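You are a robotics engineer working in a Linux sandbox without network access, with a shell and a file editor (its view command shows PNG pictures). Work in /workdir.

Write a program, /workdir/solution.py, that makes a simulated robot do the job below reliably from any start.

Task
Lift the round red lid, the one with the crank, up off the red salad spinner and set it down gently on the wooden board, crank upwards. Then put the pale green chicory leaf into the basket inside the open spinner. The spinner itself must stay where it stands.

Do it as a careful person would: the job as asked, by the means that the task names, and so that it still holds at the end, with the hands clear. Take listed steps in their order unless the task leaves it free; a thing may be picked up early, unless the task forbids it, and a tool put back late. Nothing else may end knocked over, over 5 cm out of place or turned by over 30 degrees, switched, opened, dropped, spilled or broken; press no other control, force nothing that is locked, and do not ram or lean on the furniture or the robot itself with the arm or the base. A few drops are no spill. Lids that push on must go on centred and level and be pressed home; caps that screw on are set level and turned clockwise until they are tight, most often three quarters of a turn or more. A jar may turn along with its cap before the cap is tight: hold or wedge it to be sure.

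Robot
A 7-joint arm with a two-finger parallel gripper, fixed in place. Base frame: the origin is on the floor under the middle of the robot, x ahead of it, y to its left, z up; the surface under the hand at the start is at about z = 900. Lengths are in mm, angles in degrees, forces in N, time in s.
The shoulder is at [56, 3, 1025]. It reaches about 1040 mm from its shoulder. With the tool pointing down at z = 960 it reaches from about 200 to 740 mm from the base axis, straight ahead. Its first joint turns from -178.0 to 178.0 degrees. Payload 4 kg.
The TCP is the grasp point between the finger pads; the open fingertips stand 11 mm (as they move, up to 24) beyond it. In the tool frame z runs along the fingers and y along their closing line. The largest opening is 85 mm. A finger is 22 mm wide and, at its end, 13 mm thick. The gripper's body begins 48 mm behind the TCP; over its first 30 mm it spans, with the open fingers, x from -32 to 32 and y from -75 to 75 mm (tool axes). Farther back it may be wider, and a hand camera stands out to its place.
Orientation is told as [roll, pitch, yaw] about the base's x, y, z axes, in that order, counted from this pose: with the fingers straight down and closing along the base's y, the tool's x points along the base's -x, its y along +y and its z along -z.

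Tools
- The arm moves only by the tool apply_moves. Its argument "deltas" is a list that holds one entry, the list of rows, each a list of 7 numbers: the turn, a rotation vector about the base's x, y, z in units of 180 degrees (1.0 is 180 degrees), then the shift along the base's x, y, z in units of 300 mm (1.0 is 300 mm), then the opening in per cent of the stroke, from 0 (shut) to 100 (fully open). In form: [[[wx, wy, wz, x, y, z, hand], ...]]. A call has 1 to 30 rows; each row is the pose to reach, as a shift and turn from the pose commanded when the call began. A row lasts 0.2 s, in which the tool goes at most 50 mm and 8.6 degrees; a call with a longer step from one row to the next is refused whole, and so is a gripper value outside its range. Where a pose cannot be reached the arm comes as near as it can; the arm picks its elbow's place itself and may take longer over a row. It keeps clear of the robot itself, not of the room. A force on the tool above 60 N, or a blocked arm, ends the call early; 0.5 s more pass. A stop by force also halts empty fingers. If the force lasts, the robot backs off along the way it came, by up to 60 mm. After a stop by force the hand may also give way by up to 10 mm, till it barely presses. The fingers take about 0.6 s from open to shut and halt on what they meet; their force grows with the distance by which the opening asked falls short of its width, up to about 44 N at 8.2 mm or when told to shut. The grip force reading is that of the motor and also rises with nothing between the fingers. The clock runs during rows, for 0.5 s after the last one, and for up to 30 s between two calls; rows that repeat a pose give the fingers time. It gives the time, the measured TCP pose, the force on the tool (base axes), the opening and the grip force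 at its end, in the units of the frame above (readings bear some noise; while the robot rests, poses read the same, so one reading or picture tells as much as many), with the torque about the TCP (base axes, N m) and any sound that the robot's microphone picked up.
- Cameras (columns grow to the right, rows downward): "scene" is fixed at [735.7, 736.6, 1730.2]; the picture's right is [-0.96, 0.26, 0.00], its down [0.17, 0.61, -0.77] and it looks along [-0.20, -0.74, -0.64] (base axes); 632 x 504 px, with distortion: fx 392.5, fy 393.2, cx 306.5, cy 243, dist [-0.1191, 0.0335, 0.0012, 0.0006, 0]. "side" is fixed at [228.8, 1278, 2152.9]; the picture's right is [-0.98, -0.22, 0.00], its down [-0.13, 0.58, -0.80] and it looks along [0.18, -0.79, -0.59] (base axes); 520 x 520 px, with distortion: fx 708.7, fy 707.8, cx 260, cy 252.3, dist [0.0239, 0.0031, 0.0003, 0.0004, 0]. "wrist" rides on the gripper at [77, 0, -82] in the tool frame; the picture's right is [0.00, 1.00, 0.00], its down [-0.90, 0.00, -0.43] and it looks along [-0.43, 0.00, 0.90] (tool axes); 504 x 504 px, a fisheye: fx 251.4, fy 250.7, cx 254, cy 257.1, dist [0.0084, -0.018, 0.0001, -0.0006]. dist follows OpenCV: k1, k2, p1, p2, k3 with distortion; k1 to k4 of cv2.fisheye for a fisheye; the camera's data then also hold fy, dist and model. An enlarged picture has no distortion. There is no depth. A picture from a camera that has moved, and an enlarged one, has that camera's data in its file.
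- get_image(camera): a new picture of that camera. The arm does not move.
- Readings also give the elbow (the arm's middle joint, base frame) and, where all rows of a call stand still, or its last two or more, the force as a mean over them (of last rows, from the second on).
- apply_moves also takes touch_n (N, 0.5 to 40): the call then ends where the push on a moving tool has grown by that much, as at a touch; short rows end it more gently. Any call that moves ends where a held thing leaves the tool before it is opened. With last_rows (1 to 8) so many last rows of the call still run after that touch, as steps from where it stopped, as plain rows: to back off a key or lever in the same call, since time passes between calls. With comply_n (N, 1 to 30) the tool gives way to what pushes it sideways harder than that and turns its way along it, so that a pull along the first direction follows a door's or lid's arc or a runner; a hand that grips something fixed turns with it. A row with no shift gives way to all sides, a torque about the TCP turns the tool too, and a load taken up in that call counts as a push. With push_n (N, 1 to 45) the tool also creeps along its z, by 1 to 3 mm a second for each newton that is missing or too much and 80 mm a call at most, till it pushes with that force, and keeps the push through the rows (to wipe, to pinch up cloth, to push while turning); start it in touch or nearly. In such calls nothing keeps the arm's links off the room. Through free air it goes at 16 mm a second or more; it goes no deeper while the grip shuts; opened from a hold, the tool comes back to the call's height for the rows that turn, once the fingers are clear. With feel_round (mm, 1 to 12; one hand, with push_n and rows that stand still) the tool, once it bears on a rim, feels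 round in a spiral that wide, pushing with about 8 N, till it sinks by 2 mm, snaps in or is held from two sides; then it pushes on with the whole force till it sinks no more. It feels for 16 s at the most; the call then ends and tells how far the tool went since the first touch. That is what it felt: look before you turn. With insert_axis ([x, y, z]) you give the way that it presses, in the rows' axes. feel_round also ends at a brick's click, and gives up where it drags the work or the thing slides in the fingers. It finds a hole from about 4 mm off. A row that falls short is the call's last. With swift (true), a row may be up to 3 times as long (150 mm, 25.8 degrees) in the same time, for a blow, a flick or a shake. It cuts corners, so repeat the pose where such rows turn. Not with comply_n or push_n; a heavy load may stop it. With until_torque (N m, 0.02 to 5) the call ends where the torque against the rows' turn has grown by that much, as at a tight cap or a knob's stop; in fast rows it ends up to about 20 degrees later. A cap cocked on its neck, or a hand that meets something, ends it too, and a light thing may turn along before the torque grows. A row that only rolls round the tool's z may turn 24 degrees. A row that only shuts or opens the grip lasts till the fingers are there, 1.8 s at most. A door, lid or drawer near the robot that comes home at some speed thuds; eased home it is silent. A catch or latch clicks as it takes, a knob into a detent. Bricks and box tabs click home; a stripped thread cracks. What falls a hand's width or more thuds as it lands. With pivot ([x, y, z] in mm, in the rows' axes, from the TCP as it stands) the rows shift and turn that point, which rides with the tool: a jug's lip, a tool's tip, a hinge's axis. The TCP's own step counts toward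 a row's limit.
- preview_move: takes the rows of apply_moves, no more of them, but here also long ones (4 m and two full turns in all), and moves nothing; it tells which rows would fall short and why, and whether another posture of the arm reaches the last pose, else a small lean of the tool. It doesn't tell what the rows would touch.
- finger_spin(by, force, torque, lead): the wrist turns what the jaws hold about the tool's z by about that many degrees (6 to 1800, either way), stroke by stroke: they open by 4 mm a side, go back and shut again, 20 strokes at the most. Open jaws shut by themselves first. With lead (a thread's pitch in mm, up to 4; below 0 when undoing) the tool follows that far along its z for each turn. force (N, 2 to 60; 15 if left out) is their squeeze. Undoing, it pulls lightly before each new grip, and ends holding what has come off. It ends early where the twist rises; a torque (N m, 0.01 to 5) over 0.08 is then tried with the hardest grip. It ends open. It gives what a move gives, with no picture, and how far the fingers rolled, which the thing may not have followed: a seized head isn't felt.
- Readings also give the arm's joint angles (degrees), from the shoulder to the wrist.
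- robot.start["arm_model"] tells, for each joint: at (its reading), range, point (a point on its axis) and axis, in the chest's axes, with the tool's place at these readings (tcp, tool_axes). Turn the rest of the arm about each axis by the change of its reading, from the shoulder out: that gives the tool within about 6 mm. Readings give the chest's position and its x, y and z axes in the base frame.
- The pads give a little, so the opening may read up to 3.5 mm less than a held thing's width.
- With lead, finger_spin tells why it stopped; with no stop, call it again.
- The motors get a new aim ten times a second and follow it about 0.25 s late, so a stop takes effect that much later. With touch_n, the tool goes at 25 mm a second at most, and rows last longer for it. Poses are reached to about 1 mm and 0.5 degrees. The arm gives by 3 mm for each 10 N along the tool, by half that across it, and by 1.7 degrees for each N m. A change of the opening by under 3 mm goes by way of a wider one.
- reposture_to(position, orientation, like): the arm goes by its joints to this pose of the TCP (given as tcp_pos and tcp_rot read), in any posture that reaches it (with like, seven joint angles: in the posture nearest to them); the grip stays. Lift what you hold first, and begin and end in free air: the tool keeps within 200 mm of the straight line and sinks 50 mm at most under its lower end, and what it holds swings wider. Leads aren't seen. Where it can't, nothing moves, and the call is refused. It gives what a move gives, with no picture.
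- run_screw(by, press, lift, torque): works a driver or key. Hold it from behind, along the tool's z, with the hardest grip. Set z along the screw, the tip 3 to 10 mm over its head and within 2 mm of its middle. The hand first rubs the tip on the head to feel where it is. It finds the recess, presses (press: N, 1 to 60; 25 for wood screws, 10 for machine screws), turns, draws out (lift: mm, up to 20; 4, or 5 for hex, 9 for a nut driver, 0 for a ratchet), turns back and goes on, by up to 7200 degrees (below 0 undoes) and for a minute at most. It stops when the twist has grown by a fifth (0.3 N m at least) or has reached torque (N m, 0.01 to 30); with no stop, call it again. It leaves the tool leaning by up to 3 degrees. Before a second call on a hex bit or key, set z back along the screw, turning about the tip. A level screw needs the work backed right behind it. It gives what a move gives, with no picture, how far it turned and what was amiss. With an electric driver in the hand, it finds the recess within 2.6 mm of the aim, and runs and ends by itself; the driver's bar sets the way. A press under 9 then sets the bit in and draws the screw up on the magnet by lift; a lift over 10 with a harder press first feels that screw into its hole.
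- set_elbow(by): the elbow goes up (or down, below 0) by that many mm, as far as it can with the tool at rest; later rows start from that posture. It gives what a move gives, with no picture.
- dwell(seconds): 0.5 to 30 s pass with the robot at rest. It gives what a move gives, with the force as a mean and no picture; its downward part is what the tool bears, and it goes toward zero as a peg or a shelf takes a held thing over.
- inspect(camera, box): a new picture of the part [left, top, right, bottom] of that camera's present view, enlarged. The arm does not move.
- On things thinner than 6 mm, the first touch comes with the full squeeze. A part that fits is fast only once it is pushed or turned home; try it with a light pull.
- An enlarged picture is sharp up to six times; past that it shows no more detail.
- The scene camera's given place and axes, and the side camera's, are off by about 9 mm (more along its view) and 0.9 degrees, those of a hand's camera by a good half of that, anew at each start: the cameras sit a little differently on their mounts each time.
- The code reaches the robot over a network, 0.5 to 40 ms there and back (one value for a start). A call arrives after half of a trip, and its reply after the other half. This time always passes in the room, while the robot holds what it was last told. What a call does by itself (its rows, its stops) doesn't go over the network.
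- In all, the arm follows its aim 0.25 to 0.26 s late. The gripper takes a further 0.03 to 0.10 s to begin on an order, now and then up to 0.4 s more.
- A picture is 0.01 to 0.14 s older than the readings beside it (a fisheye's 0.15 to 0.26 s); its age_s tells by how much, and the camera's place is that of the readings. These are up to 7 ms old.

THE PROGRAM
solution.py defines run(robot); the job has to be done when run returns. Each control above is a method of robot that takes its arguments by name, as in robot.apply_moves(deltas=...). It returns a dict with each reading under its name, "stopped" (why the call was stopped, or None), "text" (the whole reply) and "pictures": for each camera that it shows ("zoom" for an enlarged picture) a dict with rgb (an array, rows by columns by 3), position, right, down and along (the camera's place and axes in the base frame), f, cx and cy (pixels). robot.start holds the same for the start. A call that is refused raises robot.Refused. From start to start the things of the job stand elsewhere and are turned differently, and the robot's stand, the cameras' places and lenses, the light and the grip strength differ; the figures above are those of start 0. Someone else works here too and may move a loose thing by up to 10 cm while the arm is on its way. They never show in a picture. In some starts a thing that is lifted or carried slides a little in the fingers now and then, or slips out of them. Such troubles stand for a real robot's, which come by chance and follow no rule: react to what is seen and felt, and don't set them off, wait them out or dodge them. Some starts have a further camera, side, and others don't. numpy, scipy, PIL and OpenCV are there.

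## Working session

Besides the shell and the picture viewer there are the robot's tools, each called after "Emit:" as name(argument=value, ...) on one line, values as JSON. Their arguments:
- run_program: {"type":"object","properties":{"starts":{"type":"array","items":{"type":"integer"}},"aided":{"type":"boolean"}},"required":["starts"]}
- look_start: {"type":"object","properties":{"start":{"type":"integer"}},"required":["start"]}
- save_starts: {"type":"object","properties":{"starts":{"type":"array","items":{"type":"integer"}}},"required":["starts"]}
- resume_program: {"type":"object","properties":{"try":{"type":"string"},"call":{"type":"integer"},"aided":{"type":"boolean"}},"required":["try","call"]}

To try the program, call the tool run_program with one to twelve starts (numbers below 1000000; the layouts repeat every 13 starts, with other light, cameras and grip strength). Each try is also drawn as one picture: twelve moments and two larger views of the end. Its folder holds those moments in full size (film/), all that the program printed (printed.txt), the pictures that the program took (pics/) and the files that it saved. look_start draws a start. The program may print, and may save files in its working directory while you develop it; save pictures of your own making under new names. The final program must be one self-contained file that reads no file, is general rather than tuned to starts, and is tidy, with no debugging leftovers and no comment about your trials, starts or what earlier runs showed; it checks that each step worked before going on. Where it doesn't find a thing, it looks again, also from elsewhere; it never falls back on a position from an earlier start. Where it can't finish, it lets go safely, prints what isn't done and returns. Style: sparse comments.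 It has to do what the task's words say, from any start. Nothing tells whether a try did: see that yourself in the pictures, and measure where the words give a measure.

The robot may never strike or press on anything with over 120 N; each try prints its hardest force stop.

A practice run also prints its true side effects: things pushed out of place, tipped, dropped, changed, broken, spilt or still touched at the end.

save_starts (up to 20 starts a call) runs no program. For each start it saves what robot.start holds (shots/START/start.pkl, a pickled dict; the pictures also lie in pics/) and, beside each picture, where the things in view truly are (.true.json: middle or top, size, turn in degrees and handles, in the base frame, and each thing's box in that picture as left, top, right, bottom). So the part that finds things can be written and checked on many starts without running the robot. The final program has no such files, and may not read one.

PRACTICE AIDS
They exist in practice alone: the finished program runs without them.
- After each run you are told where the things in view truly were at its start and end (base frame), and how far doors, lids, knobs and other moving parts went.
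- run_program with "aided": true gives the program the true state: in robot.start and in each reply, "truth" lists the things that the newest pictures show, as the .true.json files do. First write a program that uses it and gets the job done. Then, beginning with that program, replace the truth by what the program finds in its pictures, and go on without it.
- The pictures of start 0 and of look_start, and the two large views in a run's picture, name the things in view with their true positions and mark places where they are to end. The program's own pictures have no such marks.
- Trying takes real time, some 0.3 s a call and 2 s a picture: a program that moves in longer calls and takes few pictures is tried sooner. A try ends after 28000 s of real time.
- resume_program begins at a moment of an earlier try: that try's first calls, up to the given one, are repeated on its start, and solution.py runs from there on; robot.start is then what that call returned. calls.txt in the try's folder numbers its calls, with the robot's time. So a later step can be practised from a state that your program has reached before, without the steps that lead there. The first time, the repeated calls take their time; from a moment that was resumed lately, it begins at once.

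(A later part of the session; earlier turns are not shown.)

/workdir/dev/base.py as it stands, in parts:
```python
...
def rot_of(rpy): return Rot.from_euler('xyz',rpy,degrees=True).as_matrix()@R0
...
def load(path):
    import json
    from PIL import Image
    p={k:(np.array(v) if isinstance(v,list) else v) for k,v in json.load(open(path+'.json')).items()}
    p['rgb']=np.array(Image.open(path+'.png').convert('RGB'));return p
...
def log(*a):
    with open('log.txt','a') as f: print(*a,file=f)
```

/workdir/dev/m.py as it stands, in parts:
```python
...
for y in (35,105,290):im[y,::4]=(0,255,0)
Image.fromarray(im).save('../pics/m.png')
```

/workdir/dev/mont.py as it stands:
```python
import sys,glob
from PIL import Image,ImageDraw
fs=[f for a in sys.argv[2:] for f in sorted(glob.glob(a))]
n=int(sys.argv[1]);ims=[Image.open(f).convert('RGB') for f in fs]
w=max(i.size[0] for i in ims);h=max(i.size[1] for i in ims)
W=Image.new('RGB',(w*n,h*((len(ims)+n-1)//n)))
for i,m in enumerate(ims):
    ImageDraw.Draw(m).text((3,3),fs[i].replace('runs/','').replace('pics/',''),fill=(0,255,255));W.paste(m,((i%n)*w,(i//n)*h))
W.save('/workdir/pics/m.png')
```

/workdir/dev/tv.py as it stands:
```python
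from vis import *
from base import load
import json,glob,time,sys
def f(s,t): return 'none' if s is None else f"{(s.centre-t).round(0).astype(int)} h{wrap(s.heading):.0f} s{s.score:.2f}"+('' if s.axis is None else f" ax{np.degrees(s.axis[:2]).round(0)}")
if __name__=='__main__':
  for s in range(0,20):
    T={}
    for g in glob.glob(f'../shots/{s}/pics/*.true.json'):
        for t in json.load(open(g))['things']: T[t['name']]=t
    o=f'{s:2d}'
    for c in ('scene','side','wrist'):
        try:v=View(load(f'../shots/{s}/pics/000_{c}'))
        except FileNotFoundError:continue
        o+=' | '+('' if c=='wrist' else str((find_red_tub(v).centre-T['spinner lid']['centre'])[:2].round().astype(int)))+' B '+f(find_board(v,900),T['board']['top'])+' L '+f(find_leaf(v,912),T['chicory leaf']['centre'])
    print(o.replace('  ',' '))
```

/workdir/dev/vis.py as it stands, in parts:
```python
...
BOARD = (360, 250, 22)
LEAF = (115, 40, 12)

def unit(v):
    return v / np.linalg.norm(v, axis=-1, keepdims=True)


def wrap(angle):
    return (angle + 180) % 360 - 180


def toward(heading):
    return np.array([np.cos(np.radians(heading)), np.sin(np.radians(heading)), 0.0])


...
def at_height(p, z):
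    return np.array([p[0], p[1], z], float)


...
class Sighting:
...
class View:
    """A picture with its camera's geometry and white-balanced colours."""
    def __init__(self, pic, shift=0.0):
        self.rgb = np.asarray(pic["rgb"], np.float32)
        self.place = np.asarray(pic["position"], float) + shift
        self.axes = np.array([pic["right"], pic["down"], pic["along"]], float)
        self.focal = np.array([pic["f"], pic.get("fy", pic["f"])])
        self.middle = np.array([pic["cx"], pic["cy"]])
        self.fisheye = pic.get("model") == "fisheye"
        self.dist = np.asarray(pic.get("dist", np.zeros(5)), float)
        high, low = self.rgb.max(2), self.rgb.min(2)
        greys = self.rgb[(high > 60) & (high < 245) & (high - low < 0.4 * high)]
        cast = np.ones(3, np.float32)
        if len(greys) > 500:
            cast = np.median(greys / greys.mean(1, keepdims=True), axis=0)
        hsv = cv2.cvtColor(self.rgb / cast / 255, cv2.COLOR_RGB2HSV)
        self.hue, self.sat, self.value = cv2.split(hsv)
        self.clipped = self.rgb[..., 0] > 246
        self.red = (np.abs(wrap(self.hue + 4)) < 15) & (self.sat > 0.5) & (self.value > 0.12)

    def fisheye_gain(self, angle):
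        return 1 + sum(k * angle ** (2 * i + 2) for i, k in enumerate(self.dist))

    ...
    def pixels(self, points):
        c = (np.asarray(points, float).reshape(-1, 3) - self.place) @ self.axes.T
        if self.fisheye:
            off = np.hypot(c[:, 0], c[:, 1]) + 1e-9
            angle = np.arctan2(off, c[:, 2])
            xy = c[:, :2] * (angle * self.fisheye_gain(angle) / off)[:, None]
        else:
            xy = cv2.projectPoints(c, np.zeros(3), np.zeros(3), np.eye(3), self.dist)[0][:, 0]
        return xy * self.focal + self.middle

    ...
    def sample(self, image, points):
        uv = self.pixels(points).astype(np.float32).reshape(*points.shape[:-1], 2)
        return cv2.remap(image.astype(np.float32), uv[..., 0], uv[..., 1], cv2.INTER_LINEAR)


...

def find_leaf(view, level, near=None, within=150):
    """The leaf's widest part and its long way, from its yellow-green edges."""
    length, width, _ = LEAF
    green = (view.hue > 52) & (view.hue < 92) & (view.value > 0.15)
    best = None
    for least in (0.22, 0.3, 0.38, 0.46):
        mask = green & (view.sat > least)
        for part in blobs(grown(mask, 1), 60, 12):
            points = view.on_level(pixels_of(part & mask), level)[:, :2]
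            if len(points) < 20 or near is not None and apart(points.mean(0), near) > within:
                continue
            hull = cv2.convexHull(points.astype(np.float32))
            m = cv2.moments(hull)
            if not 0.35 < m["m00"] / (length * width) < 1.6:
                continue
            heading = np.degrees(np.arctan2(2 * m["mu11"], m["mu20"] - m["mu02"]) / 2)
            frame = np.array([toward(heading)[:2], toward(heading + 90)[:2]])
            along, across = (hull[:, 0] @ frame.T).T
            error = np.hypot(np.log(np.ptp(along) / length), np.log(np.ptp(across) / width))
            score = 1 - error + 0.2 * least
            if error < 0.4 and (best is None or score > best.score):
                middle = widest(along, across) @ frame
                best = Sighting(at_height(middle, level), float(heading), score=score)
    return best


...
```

View /workdir/pics/m.png

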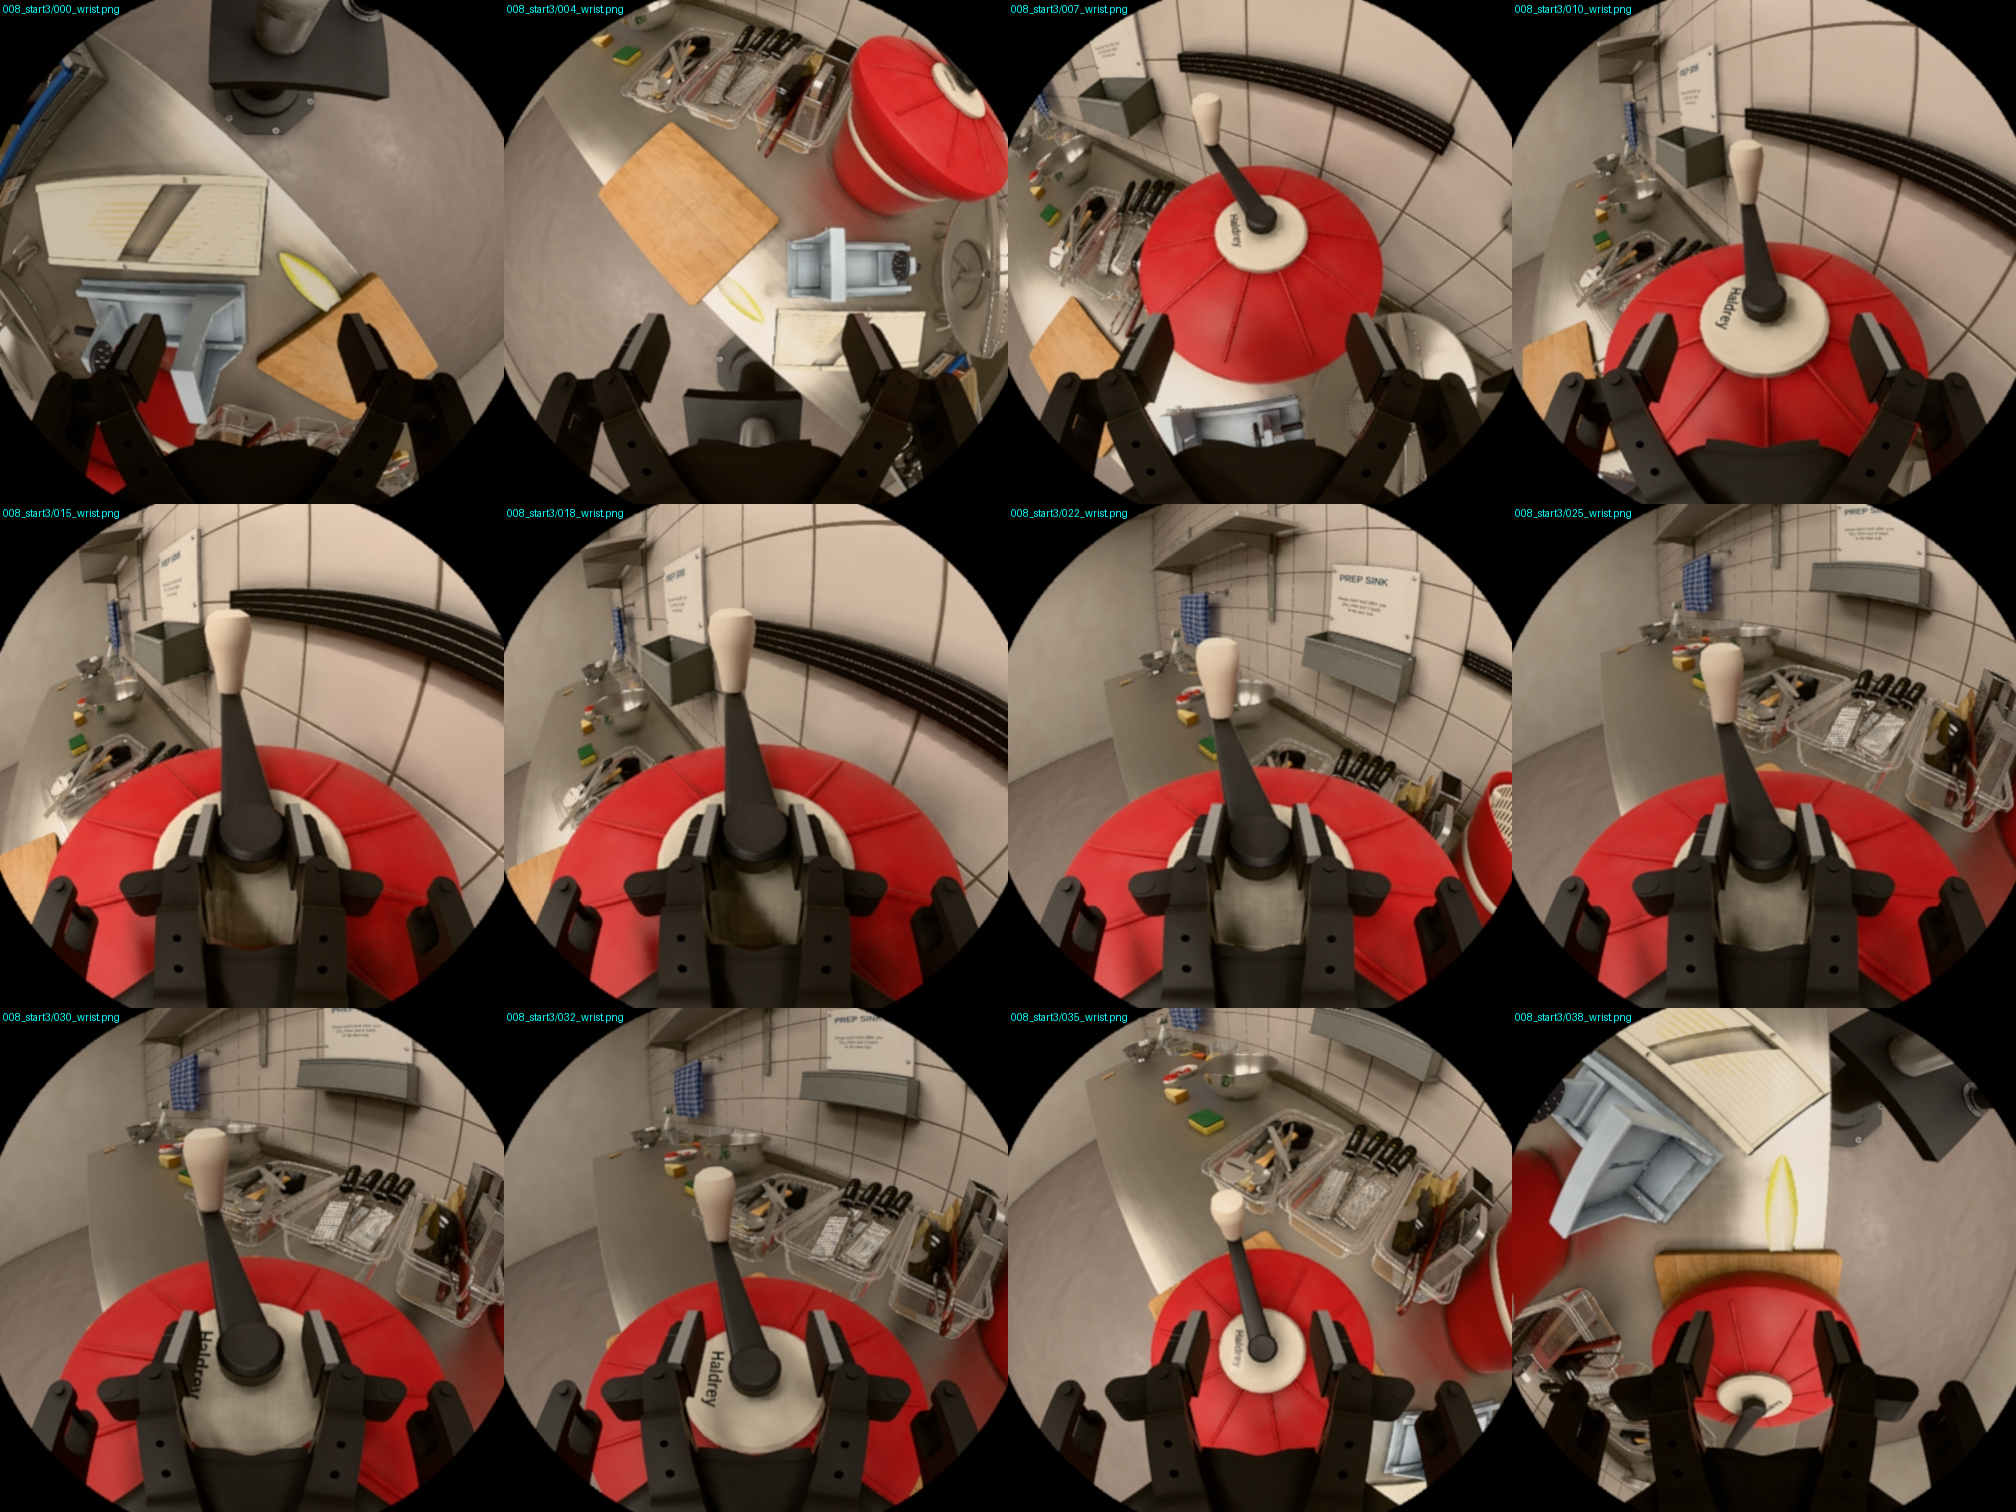

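```bash
cd /workdir; python3 dev/mont.py 4 shots/6/pics/000_wrist.png shots/11/pics/000_wrist.png shots/15/pics/000_wrist.png runs/008_start3/pics/041_wrist.png runs/008_start3/pics/042_zoom.png runs/008_start3/pics/055_wrist.png runs/008_start3/pics/060_wrist.png runs/008_start3/pics/080_wrist.png; cut -c1-200 runs/008_start3/log.txt | tail -45
```

```text
pre 16.1 [766.1, -300.2, 1248.3] [1.4, 77.0, -168.9] F [0.4, 0.0, 0.0] [-0.04, 0.05, -0.01] gap 51.1 0.1 [-49, 34, -15, 67, -74, 44, 92]  
touch 18.9 [766.7, -300.2, 1237.1] [0.0, 77.3, -170.2] F [0.6, 0.8, 0.0] [0.02, -0.03, -0.01] gap 51.1 0.0 [-49, 35, -16, 69, -76, 43, 95] stopped in row 11: the force on the tool changed b 
hand 20.6 [766.2, -300.3, 1237.6] [0.2, 77.5, -169.8] F [0.18, 0.02, 1.84] [-0.02, -0.16, -0.01] gap 33.5 35.1 [-49, 35, -16, 69, -76, 43, 95]  
   rel spinner lid [  9.8   1.3 -54.6] 0
lift 22.9 [765.8, -302.0, 1249.3] [0.1, 76.4, -169.9] F [0.07, 0.03, -7.44] [-0.04, 0.17, 0.03] gap 33.3 34.7 [-48, 34, -14, 66, -72, 44, 90]  
   rel spinner lid [  9.2   2.  -55.3] 1
lift 24.6 [766.0, -299.8, 1287.7] [-0.1, 77.1, -170.0] F [0.23, -0.14, -7.27] [-0.06, 0.21, 0.01] gap 33.3 34.9 [-47, 33, -12, 61, -69, 47, 83]  
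   rel spinner lid [  9.    1.8 -54.7] 0
carry 30.4 [649.9, 171.7, 1287.4] [-0.2, 77.1, -170.1] F [-0.16, 0.47, -7.49] [-0.07, 0.18, 0.02] gap 33.1 35.0 [-40, 9, -70, 103, -76, -21, 79]  
   rel spinner lid [  5.1   0.3 -64.4] 6
down 33.4 [650.4, 174.1, 1049.9] [0.4, 77.0, -169.6] F [0.06, 0.02, -6.4] [-0.02, -0.21, -0.01] gap 33.1 34.6 [-20, 43, -62, 128, -29, -68, 47]  
   rel spinner lid [  4.6   0.9 -66.9] 6
touch 36.5 [651.2, 171.8, 1033.3] [-0.1, 76.9, -170.1] F [-1.8, -0.1, -2.9] [0.05, -0.22, 0.0] gap 33.1 34.6 [-19, 46, -61, 128, -27, -70, 46] stopped in row 13: the force on the tool changed b 
 37.7 [651.2, 171.8, 1033.3] [-0.1, 76.8, -170.1] F [-0.4, -0.15, -3.87] [-0.05, 0.05, 0.0] gap 33.1 34.3 [-19, 46, -61, 128, -27, -70, 47]  
   rel spinner lid [ 10.8   2.2 -68.3] 0
hand 39.9 [651.1, 171.4, 1032.2] [0.0, 77.0, -170.0] F [-0.01, 0.03, -0.47] [0.0, -0.03, -0.03] gap 51.3 0.1 [-19, 46, -60, 128, -26, -71, 46]  
off 41.1 [642.0, 169.6, 1071.8] [0.1, 76.9, -170.0] F [-0.5, -0.2, 0.0] [-0.01, 0.01, -0.02] gap 51.3 0.1 [-23, 39, -64, 128, -32, -65, 48]  
off 43.5 [640.3, 171.1, 1193.1] [-0.2, 50.2, -170.3] F [0.8, 0.6, 0.2] [-0.01, -0.02, 0.03] gap 51.3 0.1 [-34, 27, -84, 90, -114, -52, 125]  
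like [  17.   17.   20.   71.   -6.   93. -133.] 0.023359335831990333
posture 57.2 [495.7, 28.0, 1129.7] [0.0, 0.1, 45.0] F [0.2, 0.5, 0.3] [0.02, 0.01, -0.01] gap 51.3 0.1 [16, 17, 19, 71, -5, 92, -134]  
leaf 58.6 [466.9, 29.6, 1022.3] [0.0, 0.0, 45.0] F [0.0, 0.0, 0.0] [0.03, -0.02, -0.02] gap 68.0 0.0 [18, 15, 18, 94, -5, 72, -134]  
leaf 59.7 [465.3, 26.5, 933.2] [0.1, 0.1, 44.9] F [-0.7, 0.1, 0.2] [0.02, -0.02, 0.02] gap 68.0 0.1 [17, 21, 18, 104, -7, 56, -131]  
touch 63.0 [466.4, 27.7, 916.7] [0.0, 0.1, 45.0] F [-0.6, 0.4, 0.1] [0.01, 0.0, 0.03] gap 68.0 0.4 [16, 22, 17, 106, -8, 54, -131] stopped in row 13: the force on the tool changed b 
back 63.7 [465.5, 28.2, 919.9] [0.0, 0.0, 45.0] F [0.1, 0.5, 0.5] [0.0, 0.0, -0.02] gap 68.0 0.0 [17, 22, 17, 106, -8, 54, -131]  
hand 65.2 [465.5, 28.3, 921.9] [0.0, -0.2, 45.0] F [-0.56, 0.37, 2.76] [-0.02, 0.03, -0.04] gap 44.1 0.0 [17, 21, 17, 106, -8, 54, -131]  
hand 66.7 [465.2, 28.7, 922.4] [0.0, -0.2, 45.0] F [-1.51, 0.71, 5.34] [-0.06, 0.07, -0.01] gap 40.4 0.7 [17, 21, 17, 106, -8, 54, -131]  
hand 68.2 [465.6, 28.6, 922.7] [0.0, -0.1, 45.0] F [-1.57, 0.63, 5.12] [-0.01, 0.05, 0.0] gap 38.5 2.4 [17, 21, 17, 105, -8, 54, -131]  
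hand 69.8 [465.6, 28.4, 922.8] [0.0, -0.2, 45.0] F [0.0, 0.89, 4.37] [0.01, 0.03, 0.05] gap 38.5 13.9 [17, 21, 17, 105, -8, 54, -131]  
   rel chicory leaf [  0.4  -0.4 -15.8] 11
lift 71.1 [465.7, 26.8, 959.8] [0.0, -0.1, 45.0] F [0.5, 0.4, 0.2] [0.02, 0.01, -0.03] gap 38.5 13.4 [17, 18, 18, 102, -7, 61, -132]  
   rel chicory leaf [  0.3  -0.8 -15.8] 11
lift 73.1 [486.9, 28.9, 1151.8] [0.0, -0.2, 45.0] F [0.6, 0.3, -0.9] [0.01, 0.04, 0.02] gap 36.8 9.3 [17, 16, 20, 69, -5, 96, -134]  
   rel chicory leaf [  1.1  -0.9 -15.8] 17
roll 77.8 [559.1, -99.9, 1248.1] [0.0, 30.1, 157.3] F [0.7, -0.9, -0.4] [0.02, -0.01, 0.01] gap 36.8 10.1 [-1, 7, 7, 69, 7, 74, -15]  
   rel chicory leaf [  7.9  -2.1 -13.1] 37
over 79.2 [611.0, -158.3, 1247.8] [-0.1, 33.7, 157.1] F [0.2, -3.1, -1.5] [0.26, -0.07, 0.2] gap 33.4 0.1 [-7, 13, 10, 64, 2, 70, -8] stopped in row 5: the held thing left the tool; th 
   rel chicory leaf [  16.    63.3 -341.8] 27
in 83.0 [766.5, -291.8, 1130.3] [0.0, 32.0, 157.6] F [-0.2, 0.3, -0.5] [-0.01, 0.04, 0.0] gap 33.4 0.1 [-20, 44, 8, 34, -7, 70, 3]  
in 87.8 [776.7, -298.8, 1028.9] [0.2, 20.8, 157.3] F [-0.3, 0.3, -0.1] [0.03, 0.01, 0.01] gap 33.4 0.1 [-22, 59, 8, 16, -8, 84, 1]  
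in 90.7 [775.9, -298.3, 970.2] [-0.3, 16.1, 157.1] F [-1.7, 0.8, 1.1] [0.0, -0.03, -0.02] gap 33.4 0.0 [-22, 65, 8, 12, -8, 87, 1]  
in 93.2 [776.1, -298.2, 950.3] [0.1, 15.3, 157.7] F [0.1, 0.3, 0.3] [0.02, 0.01, 0.02] gap 33.4 0.4 [-22, 66, 8, 15, -8, 84, 2] stopped in row 9: the force on the tool changed by 
   rel chicory leaf [-149.1  203.2  -44.3] 27
hand 94.8 [776.1, -298.3, 950.3] [0.1, 15.3, 157.7] F [-0.13, 0.12, 0.02] [0.02, 0.0, -0.04] gap 55.1 0.1 [-22, 66, 8, 15, -8, 84, 2]  
out 99.5 [728.6, -279.9, 1238.4] [-0.4, 41.7, 157.1] F [-0.7, 0.3, -0.9] [-0.03, -0.04, 0.04] gap 55.1 0.0 [-20, 31, 8, 44, -6, 64, 3]  
[{'name': 'inside of the spinner basket', 'top': [776.0, -298.0, 926.0], 'size': [150.0, 150.0], 'yaw': -135.0}, {'name': 'spinner basket', 'centre': [776.0, -298.0, 1005.0], 'moves': 'turns', 'axis':
```

View /workdir/pics/m.png

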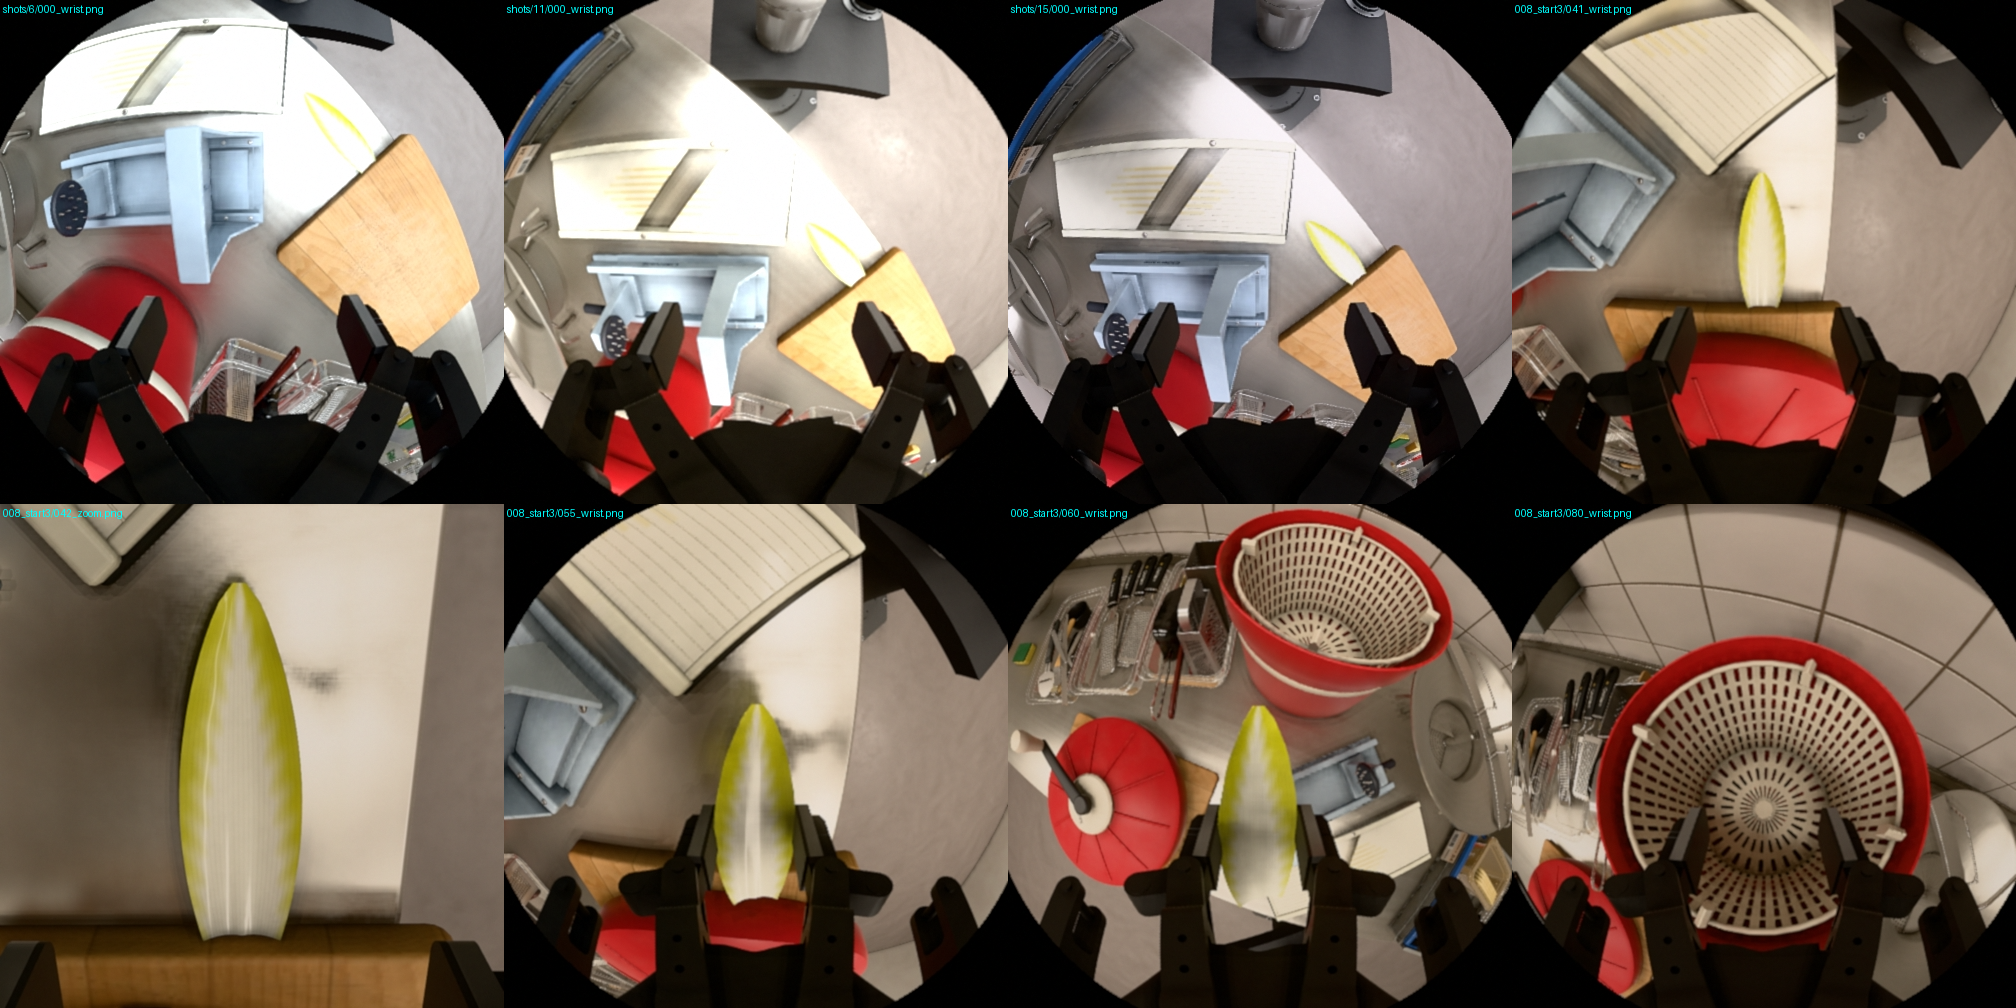

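```bash
cd /workdir/dev; cat > lf.py <<'EOF'
from vis import *
from base import load
import json,glob,time,sys
v=View(load('../runs/008_start3/pics/042_zoom'))
g=np.stack(np.meshgrid(np.arange(-40,40,.25),np.arange(-80,80,.25)),-1)
P=np.array([466,28,912.])+g[...,:1]*toward(135)+g[...,1:]*toward(45)
im=np.stack([v.sample(v.rgb[...,i],P) for i in range(3)],-1)
y=v.sample(v.sat*((v.hue>48)&(v.hue<100)),P)
for s in range(0,640,20):
    w=np.where(y[s]>.3)[0]
    if len(w): print(s/4-80,w.min()/4-40,w.max()/4-40,(w.max()-w.min())/8,len(w)/8,y[s].max().round(2))
cv2.imwrite('../pics/m.png',np.hstack([im[...,::-1],np.repeat(y[...,None],3,2)*255]))
EOF
python3 lf.py; cat ../runs/008_start3/pics/042_zoom.json; grep -n "like" ../runs/*/log.txt | cut -c1-120 | head -20
```

```text
-70.0 -25.75 -23.0 1.375 1.375 0.95
-65.0 -31.5 -27.25 2.125 2.125 0.89
-60.0 -34.5 -33.25 0.625 0.5 0.91
-55.0 -40.0 -3.75 18.125 1.375 0.73
-50.0 -10.75 1.75 6.25 5.125 1.0
-45.0 -13.75 4.25 9.0 7.625 1.0
-40.0 -17.0 6.25 11.625 8.625 1.0
-35.0 -18.75 8.0 13.375 10.25 1.0
-30.0 -19.5 9.75 14.625 9.5 1.0
-25.0 -20.5 11.0 15.75 10.75 1.0
-20.0 -20.75 12.25 16.5 8.75 1.0
-15.0 -21.5 13.25 17.375 10.125 1.0
-10.0 -22.0 14.25 18.125 8.125 0.99
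-5.0 -23.0 15.0 19.0 9.125 0.93
0.0 -23.25 15.5 19.375 7.625 0.86
5.0 -23.75 16.25 20.0 8.375 0.89
10.0 -24.0 16.5 20.25 7.25 0.89
15.0 -24.25 16.75 20.5 6.875 0.89
20.0 -24.25 17.0 20.625 7.125 0.77
25.0 -24.0 17.0 20.5 5.125 0.87
30.0 -24.0 16.75 20.375 6.0 0.72
35.0 -23.5 16.5 20.0 3.375 0.6
40.0 -23.25 16.0 19.625 4.125 0.69
45.0 -22.5 15.25 18.875 2.75 0.41
50.0 -22.0 15.0 18.5 2.25 0.47
55.0 -21.25 14.25 17.75 2.875 0.46
60.0 -20.5 13.75 17.125 0.75 0.57
65.0 -19.0 12.5 15.75 1.25 0.53
70.0 -18.0 11.0 14.5 1.875 0.58
{"position": [413.4, -25.5, 1104.2], "right": [-0.7074, 0.7068, 0.0], "down": [0.6379, 0.6385, 0.4306], "along": [0.3044, 0.3046, -0.9026], "f": 640.4, "cx": 248.6, "cy": 304.2, "age_s": 0.216}../runs/008_start3/log.txt:3:like [-0. -3.  0. 70. -0. 83.  0.] 0.003133423811886977
../runs/008_start3/log.txt:25:like [  17.   17.   20.   71.   -6.   93. -133.] 0.023359335831990333[ WARN:0@2.303] global loadsave.cpp:1063 imwrite_ Unsupported depth image for selected encoder is fallbacked to CV_8U.
```

```bash
cd /workdir/dev; cat > fg.py <<'EOF'
from vis import *
from base import load,rot_of
import pickle
ims=[]
for s in (0,3,6,11,4,9):
    st=pickle.load(open(f'../shots/{s}/start.pkl','rb'));v=View(st['pictures']['wrist']);R=rot_of(st['tcp_rot']);p=np.array(st['tcp_pos'])
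    im=np.clip((v.rgb/255)**.6*255,0,255).astype(np.uint8)[270:420,100:410];im=cv2.resize(im,None,fx=3,fy=3,interpolation=cv2.INTER_CUBIC)
    for sg in(1,-1):
        P=np.array([(-11,42.5,-26),(-11,42.5,11),(11,42.5,11),(11,50,11),(11,50,-26)])*[1,sg,1]
        uv=(v.pixels(P@R.T+p)-[100,270]+.5)*3
        cv2.polylines(im,[uv.round().astype(np.int32)],False,(0,255,0),1)
    ims.append(im);print(s,st['finger_gap'],((v.place-p)@R).round(1))
cv2.imwrite('../pics/m.png',np.vstack([np.hstack(ims[i:i+2]) for i in(0,2,4)])[...,::-1])
EOF
python3 fg.py
```

```text
0 85.3 [ 77.7   0.7 -81.9]
3 85.3 [ 75.9  -0.8 -81.8]
6 85.4 [ 76.3  -0.2 -81.7]
11 85.0 [ 76.3   0.  -81.7]
4 85.1 [ 76.2   0.3 -81.8]
9 85.0 [ 77.5   0.6 -81.7]
```

View /workdir/pics/m.png

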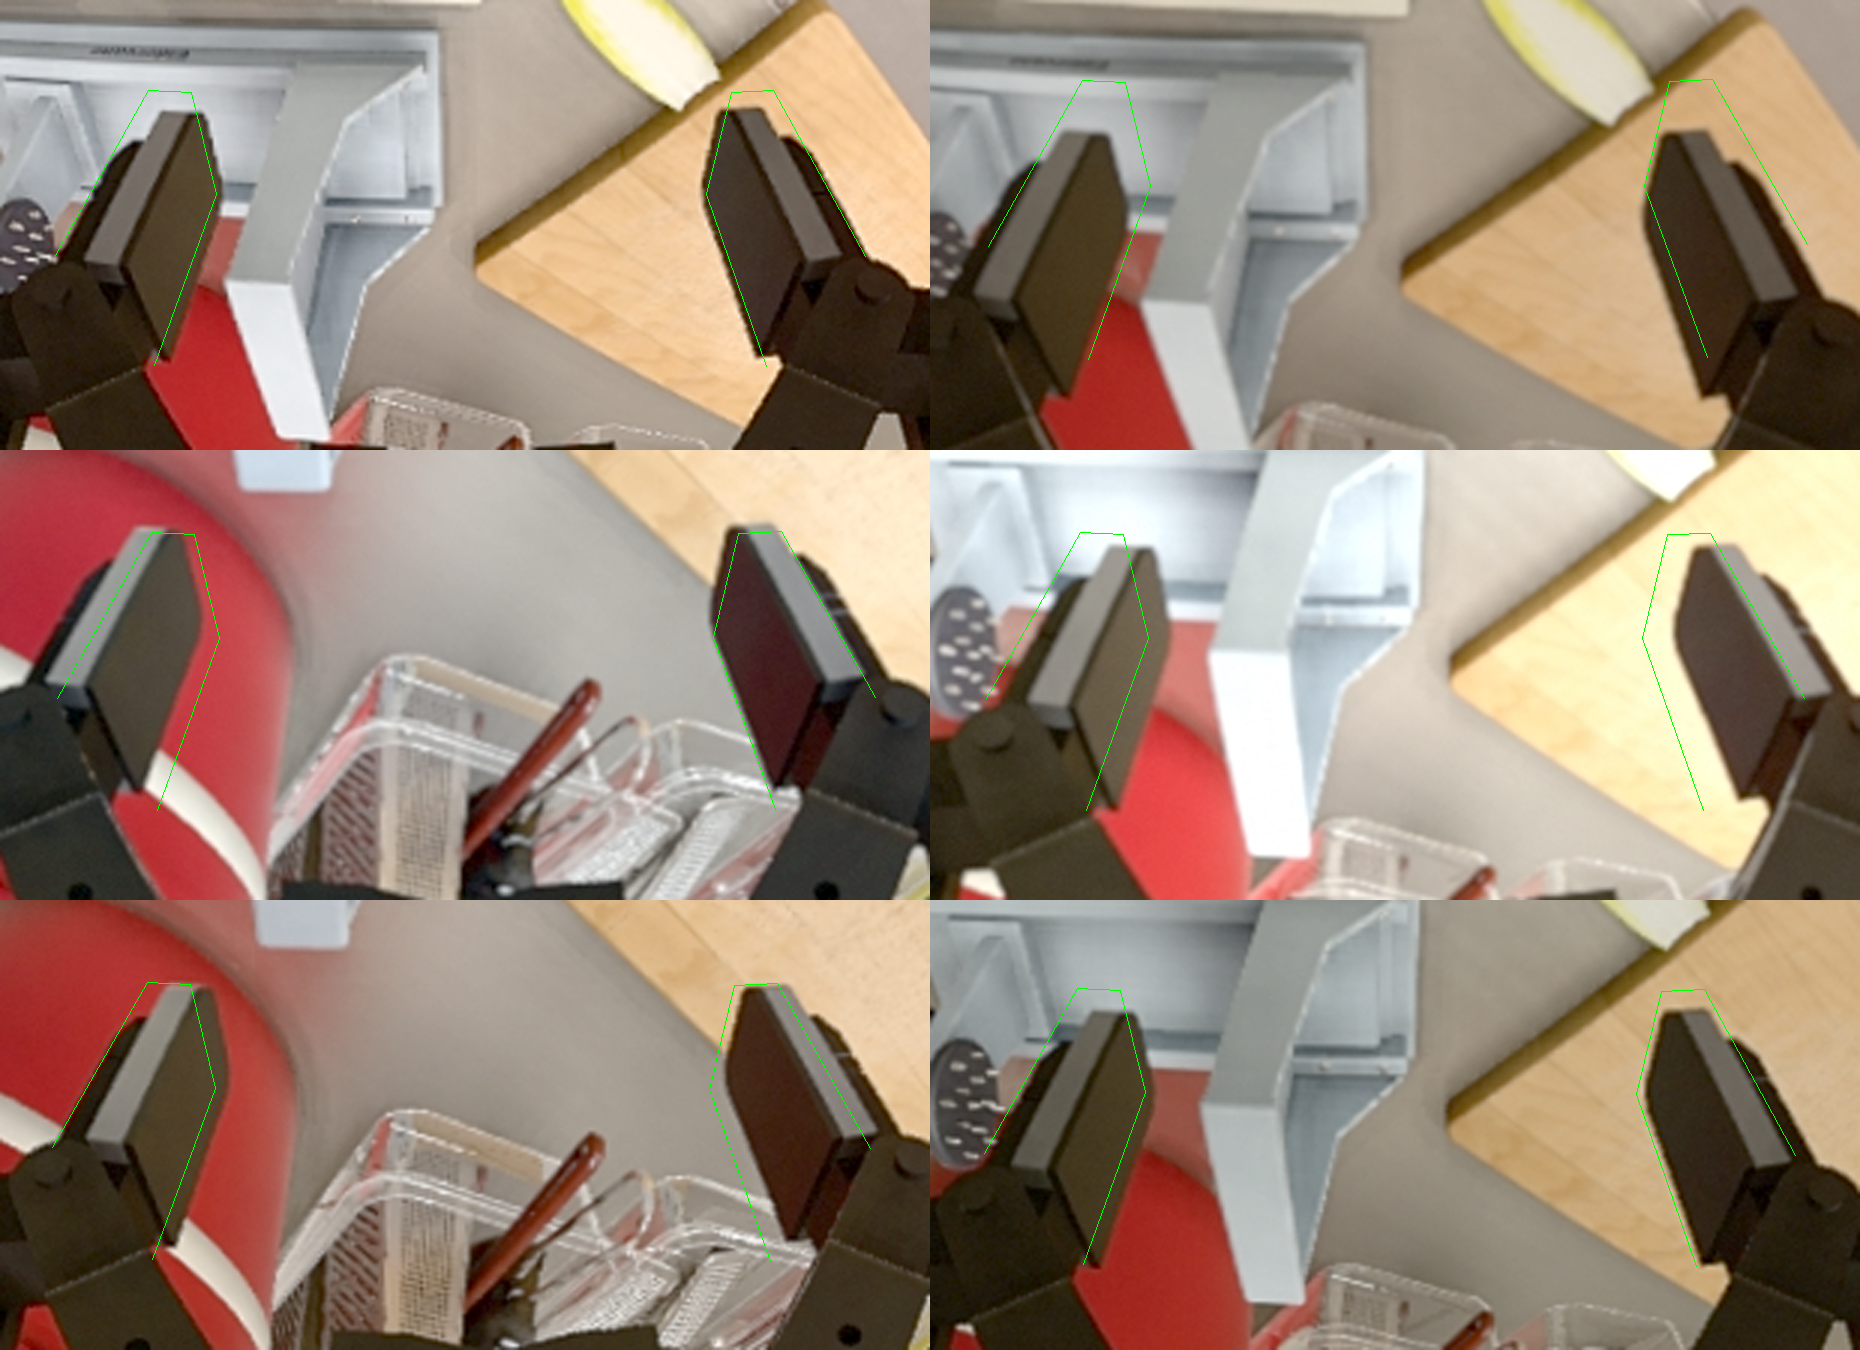

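```bash
cd /workdir/dev; python3 - <<'EOF'
s=open('vis.py').read()
i=s.index('def find_leaf')
s=s[:i]+'''def grid(half_length, half_width, step):
    """Coordinates along and across of a regular grid."""
    along, across = (np.arange(-(h // step), h // step + 1) * step for h in (half_length, half_width))
    return np.meshgrid(along, across, indexing="ij")


def leaf_pattern(step):
    """How yellow-green the leaf is: at its edges, and more so toward the tip."""
    along, across = grid(80, 32, step)
    inside = np.interp(along, *np.transpose(LEAF), left=-9, right=-9) - np.abs(across)
    band = np.interp(along, [-55, 0, 60], [2, 6, 9])
    pattern = (inside > 0) * np.clip((band - inside) / 3 + 0.5, 0, 1) * np.interp(along, [-55, 0], [0.3, 1])
    pattern = cv2.GaussianBlur(pattern, (0, 0), 0.8)
    return unit((pattern - pattern.mean()).ravel()).reshape(pattern.shape).astype(np.float32)


def match_leaf(view, near, span, step, headings):
    """The best match of the leaf's pattern on the level of near."""
    pattern = leaf_pattern(step)
    along, across = grid(span + 80, span + 32, step)
    best = Sighting(near, score=-1)
    for heading in headings:
        points = near + along[..., None] * toward(heading) + across[..., None] * toward(heading + 90)
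        seen = view.sample(view.green, points)
        mean, square = (cv2.matchTemplate(m, np.ones_like(pattern), cv2.TM_CCORR) for m in (seen, seen ** 2))
        spread = square - mean ** 2 / pattern.size + 0.05 ** 2 * pattern.size
        score = cv2.matchTemplate(seen, pattern, cv2.TM_CCORR) / np.sqrt(spread)
        i, j = np.unravel_index(score.argmax(), score.shape)
        if score[i, j] > best.score:
            centre = points[i + pattern.shape[0] // 2, j + pattern.shape[1] // 2]
            best = Sighting(centre, wrap(heading), score=float(score[i, j]))
    return best


def find_leaf(view, near, span, levels):
    """The leaf's middle and the way its tip points; it lies on one of the levels."""
    rough = [match_leaf(view, at_height(near, z + LEAF_EDGE), span, 3, range(0, 360, 10)) for z in levels]
    best = max(rough, key=lambda leaf: leaf.score)
    best = match_leaf(view, best.centre, 8, 1, best.heading + np.arange(-8, 9))
    return best


def camera_offset(view, tcp, axes):
    """How far the hand camera sits from its stated place, in tool axes, by the open fingertips."""
    corners = np.array([(-11, 42.5, -22), (-11, 42.5, 10), (10, 42.5, 10), (10, 49, 10), (10, 49, 5)])
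    share = np.linspace(0.15, 0.85, 8)[:, None, None]
    edge = corners[:-1] + share * np.diff(corners, axis=0)
    outward = unit(np.cross(np.diff(corners, axis=0), (view.place - tcp) @ axes - edge))
    sides = np.array([edge + 0.9 * outward, edge - 0.9 * outward]).reshape(2, -1, 3)
    sides = np.concatenate([sides, sides * [1, -1, 1]], axis=1)
    light = np.log(view.value + 0.05)
    best = np.zeros(3)
    for step in (1, 0.25):
        shifts = best + step * (np.argwhere(np.ones((23,) * 3)) - 11)
        outer, inner = (view.sample(light, (side - shifts[:, None]) @ axes.T + tcp) for side in sides)
        contrast = np.clip(outer - inner, -0.3, 0.8).mean(1)
        best = shifts[contrast.argmax()]
    return best, contrast.max()
'''
s=s.replace('LEAF = (115, 40, 12)','LEAF = [(-60, 14), (-35, 18.8), (-12, 20.2), (10, 19), (30, 15.2), (45, 10.8), (55, 5), (60, 1.5)]\nLEAF_EDGE = 12')
s=s.replace('''(self.value > 0.12)
''','''(self.value > 0.12)
        leafy = (self.hue > 50) & (self.hue < 95) & (self.value > 0.12)
        self.green = leafy * np.clip((self.sat - 0.08) / 0.4, 0, 1)
''',1)
s=s.replace('''            xy = cv2.projectPoints(c, np.zeros(3), np.zeros(3), np.eye(3), self.dist)[0][:, 0]
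''','''            k1, k2, p1, p2, k3 = self.dist
            xy = c[:, :2] / np.maximum(c[:, 2:], 1)
            r2 = (xy ** 2).sum(1, keepdims=True)
            xy = xy * (1 + k1 * r2 + k2 * r2 ** 2 + k3 * r2 ** 3 + 2 * xy @ [[p2], [p1]]) + r2 * [p2, p1]
''')
open('vis.py','w').write(s)
EOF
cat > tv2.py <<'EOF'
from tv import *
from base import rot_of
import pickle
O=[]
for s in range(20):
    T={}
    for g in glob.glob(f'../shots/{s}/pics/*.true.json'):
        for t in json.load(open(g))['things']: T[t['name']]=t
    st=pickle.load(open(f'../shots/{s}/start.pkl','rb'));R=rot_of(st['tcp_rot']);p=np.array(st['tcp_pos'])
    v=View(st['pictures']['wrist']);t0=time.time();o,c=camera_offset(v,p,R);O.append(o)
    L=np.array(T['chicory leaf']['centre'])
    a=find_leaf(v,L,400,[900]);b=find_leaf(View(st['pictures']['wrist'],R@o),L,100,[900]);t=time.time()-t0
    w=View(st['pictures']['scene']);u=View(st['pictures']['side'])
    print(s,o,round(c,2),f(a,L),'|',f(b,L),'| scene',f(find_leaf(w,L,400,[900]),L),'| side',f(find_leaf(u,L,400,[900]),L),round(t,1))
print(np.mean(O,0),np.std(O,0))
EOF
python3 tv2.py
```

```text
0 [-4.    9.5  -5.25] 0.36 [ 1 -2  5] h-135 s0.91 | [6 8 5] h-135 s0.90 | scene [ -3 -18   5] h-132 s0.70 | side [-2  1  5] h-130 s0.67 2.4
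1 [ 9.25 -9.5  10.75] 0.22 [ 1 -2  5] h-135 s0.84 | [ -5 -13   5] h-136 s0.82 | scene [-5 17  5] h-133 s0.73 | side [1 0 5] h-136 s0.79 2.8
2 [ 6.75 10.   12.75] 0.24 [-6 -1  5] h-136 s0.91 | [-16   7   5] h-135 s0.90 | scene [4 7 5] h-131 s0.72 | side [ 12 -27   5] h-129 s0.59 2.5
3 [-4.5  12.75  0.75] 0.32 [ 6 -4  5] h-135 s0.88 | [10  8  5] h-135 s0.88 | scene [22 10  5] h-137 s0.76 | side [-3 -9  5] h-132 s0.71 2.8
4 [12.   7.5  4. ] 0.23 [4 2 5] h-135 s0.86 | [-7  8  5] h-136 s0.85 | scene [ 4 30  5] h-136 s0.78 | side [5 5 5] h-133 s0.73 2.7
5 [10.  11.5 -3.5] 0.21 [-1 -4  5] h-135 s0.93 | [-10   8   5] h-135 s0.93 | scene [-25 -25   5] h-130 s0.68 | side [-4  2  5] h-127 s0.63 2.8
6 [ 8.   -9.   12.75] 0.21 [ 0 -5  5] h-136 s0.82 | [ -5 -16   5] h-137 s0.80 | scene [ 8 -4  5] h-135 s0.77 | side [-18   2   5] h-133 s0.71 2.8
7 [13.   -0.25 -6.  ] 0.26 [-9  0  5] h-136 s0.91 | [-21   2   5] h-134 s0.90 | scene [13  4  5] h-136 s0.79 | side [-12  17   5] h-134 s0.71 2.5
8 [  9.75 -10.75   5.5 ] 0.25 [3 1 5] h-136 s0.86 | [ -5 -11   5] h-137 s0.84 | scene [-2  1  5] h-135 s0.78 | side [ 2 -5  5] h-133 s0.72 2.8
9 [12.   -9.25 -2.5 ] 0.24 [1 2 5] h-135 s0.92 | [-10  -7   5] h-135 s0.92 | scene [-16 -17   5] h-129 s0.61 | side [22  4  5] h-136 s0.76 2.9
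10 [12.    8.75  5.5 ] 0.23 [1 0 5] h-136 s0.85 | [-10   8   5] h-135 s0.84 | scene [-9  3  5] h-129 s0.59 | side [-13   0   5] h-133 s0.72 2.8
11 [11.75  4.75  4.  ] 0.21 [-2 -2  5] h-135 s0.64 | [-14   3   5] h-136 s0.60 | scene [  4 -22   5] h-132 s0.73 | side [-13   8   5] h-131 s0.72 2.5
12 [12.  9.  8.] 0.21 [1 0 5] h-135 s0.92 | [-12   8   5] h-136 s0.93 | scene [-10 -26   5] h-131 s0.69 | side [-4  5  5] h-133 s0.72 2.8
13 [ 0.5   6.   -6.75] 0.33 [9 2 5] h-135 s0.90 | [11  9  5] h-135 s0.88 | scene [-25   7   5] h-128 s0.67 | side [8 1 5] h-137 s0.75 3.0
14 [  0.25 -10.     4.  ] 0.16 [ 8 -2  5] h-136 s0.83 | [  9 -14   5] h-136 s0.83 | scene [-1 40  5] h-133 s0.75 | side [ 9 15  5] h-130 s0.63 3.0
15 [11.25 -8.75 -1.75] 0.25 [ 0 -1  5] h-136 s0.93 | [-10  -9   5] h-136 s0.93 | scene [-5 48  5] h-128 s0.58 | side [-5  8  5] h-134 s0.74 2.7
16 [-12.5   -5.5    0.75] 0.27 [-1 -7  5] h-134 s0.90 | [ 11 -13   5] h-134 s0.91 | scene [0 3 5] h-138 s0.76 | side [ 0 -3  5] h-134 s0.78 2.7
17 [ 4.75 -7.    8.75] 0.21 [-3 -3  5] h-136 s0.84 | [ -5 -11   5] h-136 s0.83 | scene [19 18  5] h-135 s0.78 | side [-12 -11   5] h-133 s0.68 2.6
18 [ 7.   -7.25  3.5 ] 0.26 [-1  0  5] h-136 s0.91 | [-10  -7   5] h-135 s0.92 | scene [8 6 5] h-135 s0.77 | side [-8 18  5] h-133 s0.78 2.5
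19 [10.   -5.75 -4.  ] 0.2 [ 2 -3  5] h-135 s0.87 | [-9 -9  5] h-135 s0.88 | scene [ 1 -3  5] h-132 s0.70 | side [ 7 13  5] h-133 s0.67 2.7
[ 6.4625 -0.1625  2.5625] [6.81509125 8.57550108 5.99368157]
```

```bash
cd /workdir/dev; sed -i 's/np.cross(np.diff(corners, axis=0), (view.place - tcp) @ axes - edge)/np.cross((view.place - tcp) @ axes - edge, np.diff(corners, axis=0))/' vis.py; python3 tv2.py | cut -d'|' -f1,2
```

```text
0 [ 4.25 -0.25 -3.  ] 0.8 [ 1 -2  5] h-135 s0.91 | [-3 -2  5] h-134 s0.90 
1 [-2.    0.5  -3.25] 0.66 [ 1 -2  5] h-135 s0.84 | [ 3 -1  5] h-135 s0.85 
2 [-4.5  -0.5  -5.25] 0.79 [-6 -1  5] h-136 s0.91 | [-1 -1  5] h-135 s0.91 
3 [3.   2.   6.25] 0.79 [ 6 -4  5] h-135 s0.88 | [ 1 -2  5] h-135 s0.89 
4 [ 0.   -3.25 -2.  ] 0.66 [4 2 5] h-135 s0.86 | [ 4 -1  5] h-136 s0.86 
5 [ 1.    2.75 -5.5 ] 0.8 [-1 -4  5] h-135 s0.93 | [0 0 5] h-136 s0.92 
6 [-3.    1.5   0.25] 0.63 [ 0 -5  5] h-136 s0.82 | [ 2 -3  5] h-135 s0.82 
7 [-13.    -0.25   9.75] 0.75 [-9  0  5] h-136 s0.91 | [ 1 -2  5] h-136 s0.93 
8 [-1.5  -0.75 -8.75] 0.63 [3 1 5] h-136 s0.86 | [2 2 5] h-136 s0.87 
9 [ 2.5  -1.75 -0.75] 0.79 [1 2 5] h-135 s0.92 | [-1  0  5] h-135 s0.92 
10 [-0.5  -2.25 -1.75] 0.67 [1 0 5] h-136 s0.85 | [ 1 -1  5] h-135 s0.85 
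11 [ 0.  -5.   0.5] 0.74 [-2 -2  5] h-135 s0.64 | [-3 -7  5] h-135 s0.63 
12 [ 1.25 -0.75  5.5 ] 0.71 [1 0 5] h-135 s0.92 | [-1 -1  5] h-135 s0.93 
13 [ 8.5  -3.25  3.5 ] 0.77 [9 2 5] h-135 s0.90 | [-1 -1  5] h-135 s0.91 
14 [ 4.75  1.5  -3.25] 0.65 [ 8 -2  5] h-136 s0.83 | [3 0 5] h-136 s0.84 
15 [ 1.75 -0.5  -1.75] 0.8 [ 0 -1  5] h-136 s0.93 | [-1 -1  5] h-136 s0.93 
16 [-4.75  4.75  9.75] 0.79 [-1 -7  5] h-134 s0.90 | [ 1 -4  5] h-135 s0.93 
17 [-7.5   3.75  0.5 ] 0.64 [-3 -3  5] h-136 s0.84 | [5 0 5] h-137 s0.84 
18 [-2.75  1.25  3.75] 0.76 [-1  0  5] h-136 s0.91 | [0 1 5] h-135 s0.92 
19 [-0.5   3.25 -6.25] 0.66 [ 2 -3  5] h-135 s0.87 | [1 1 5] h-135 s0.88 
[-0.65    0.1375 -0.0875] [4.56440029 2.45646469 5.00204646]
```

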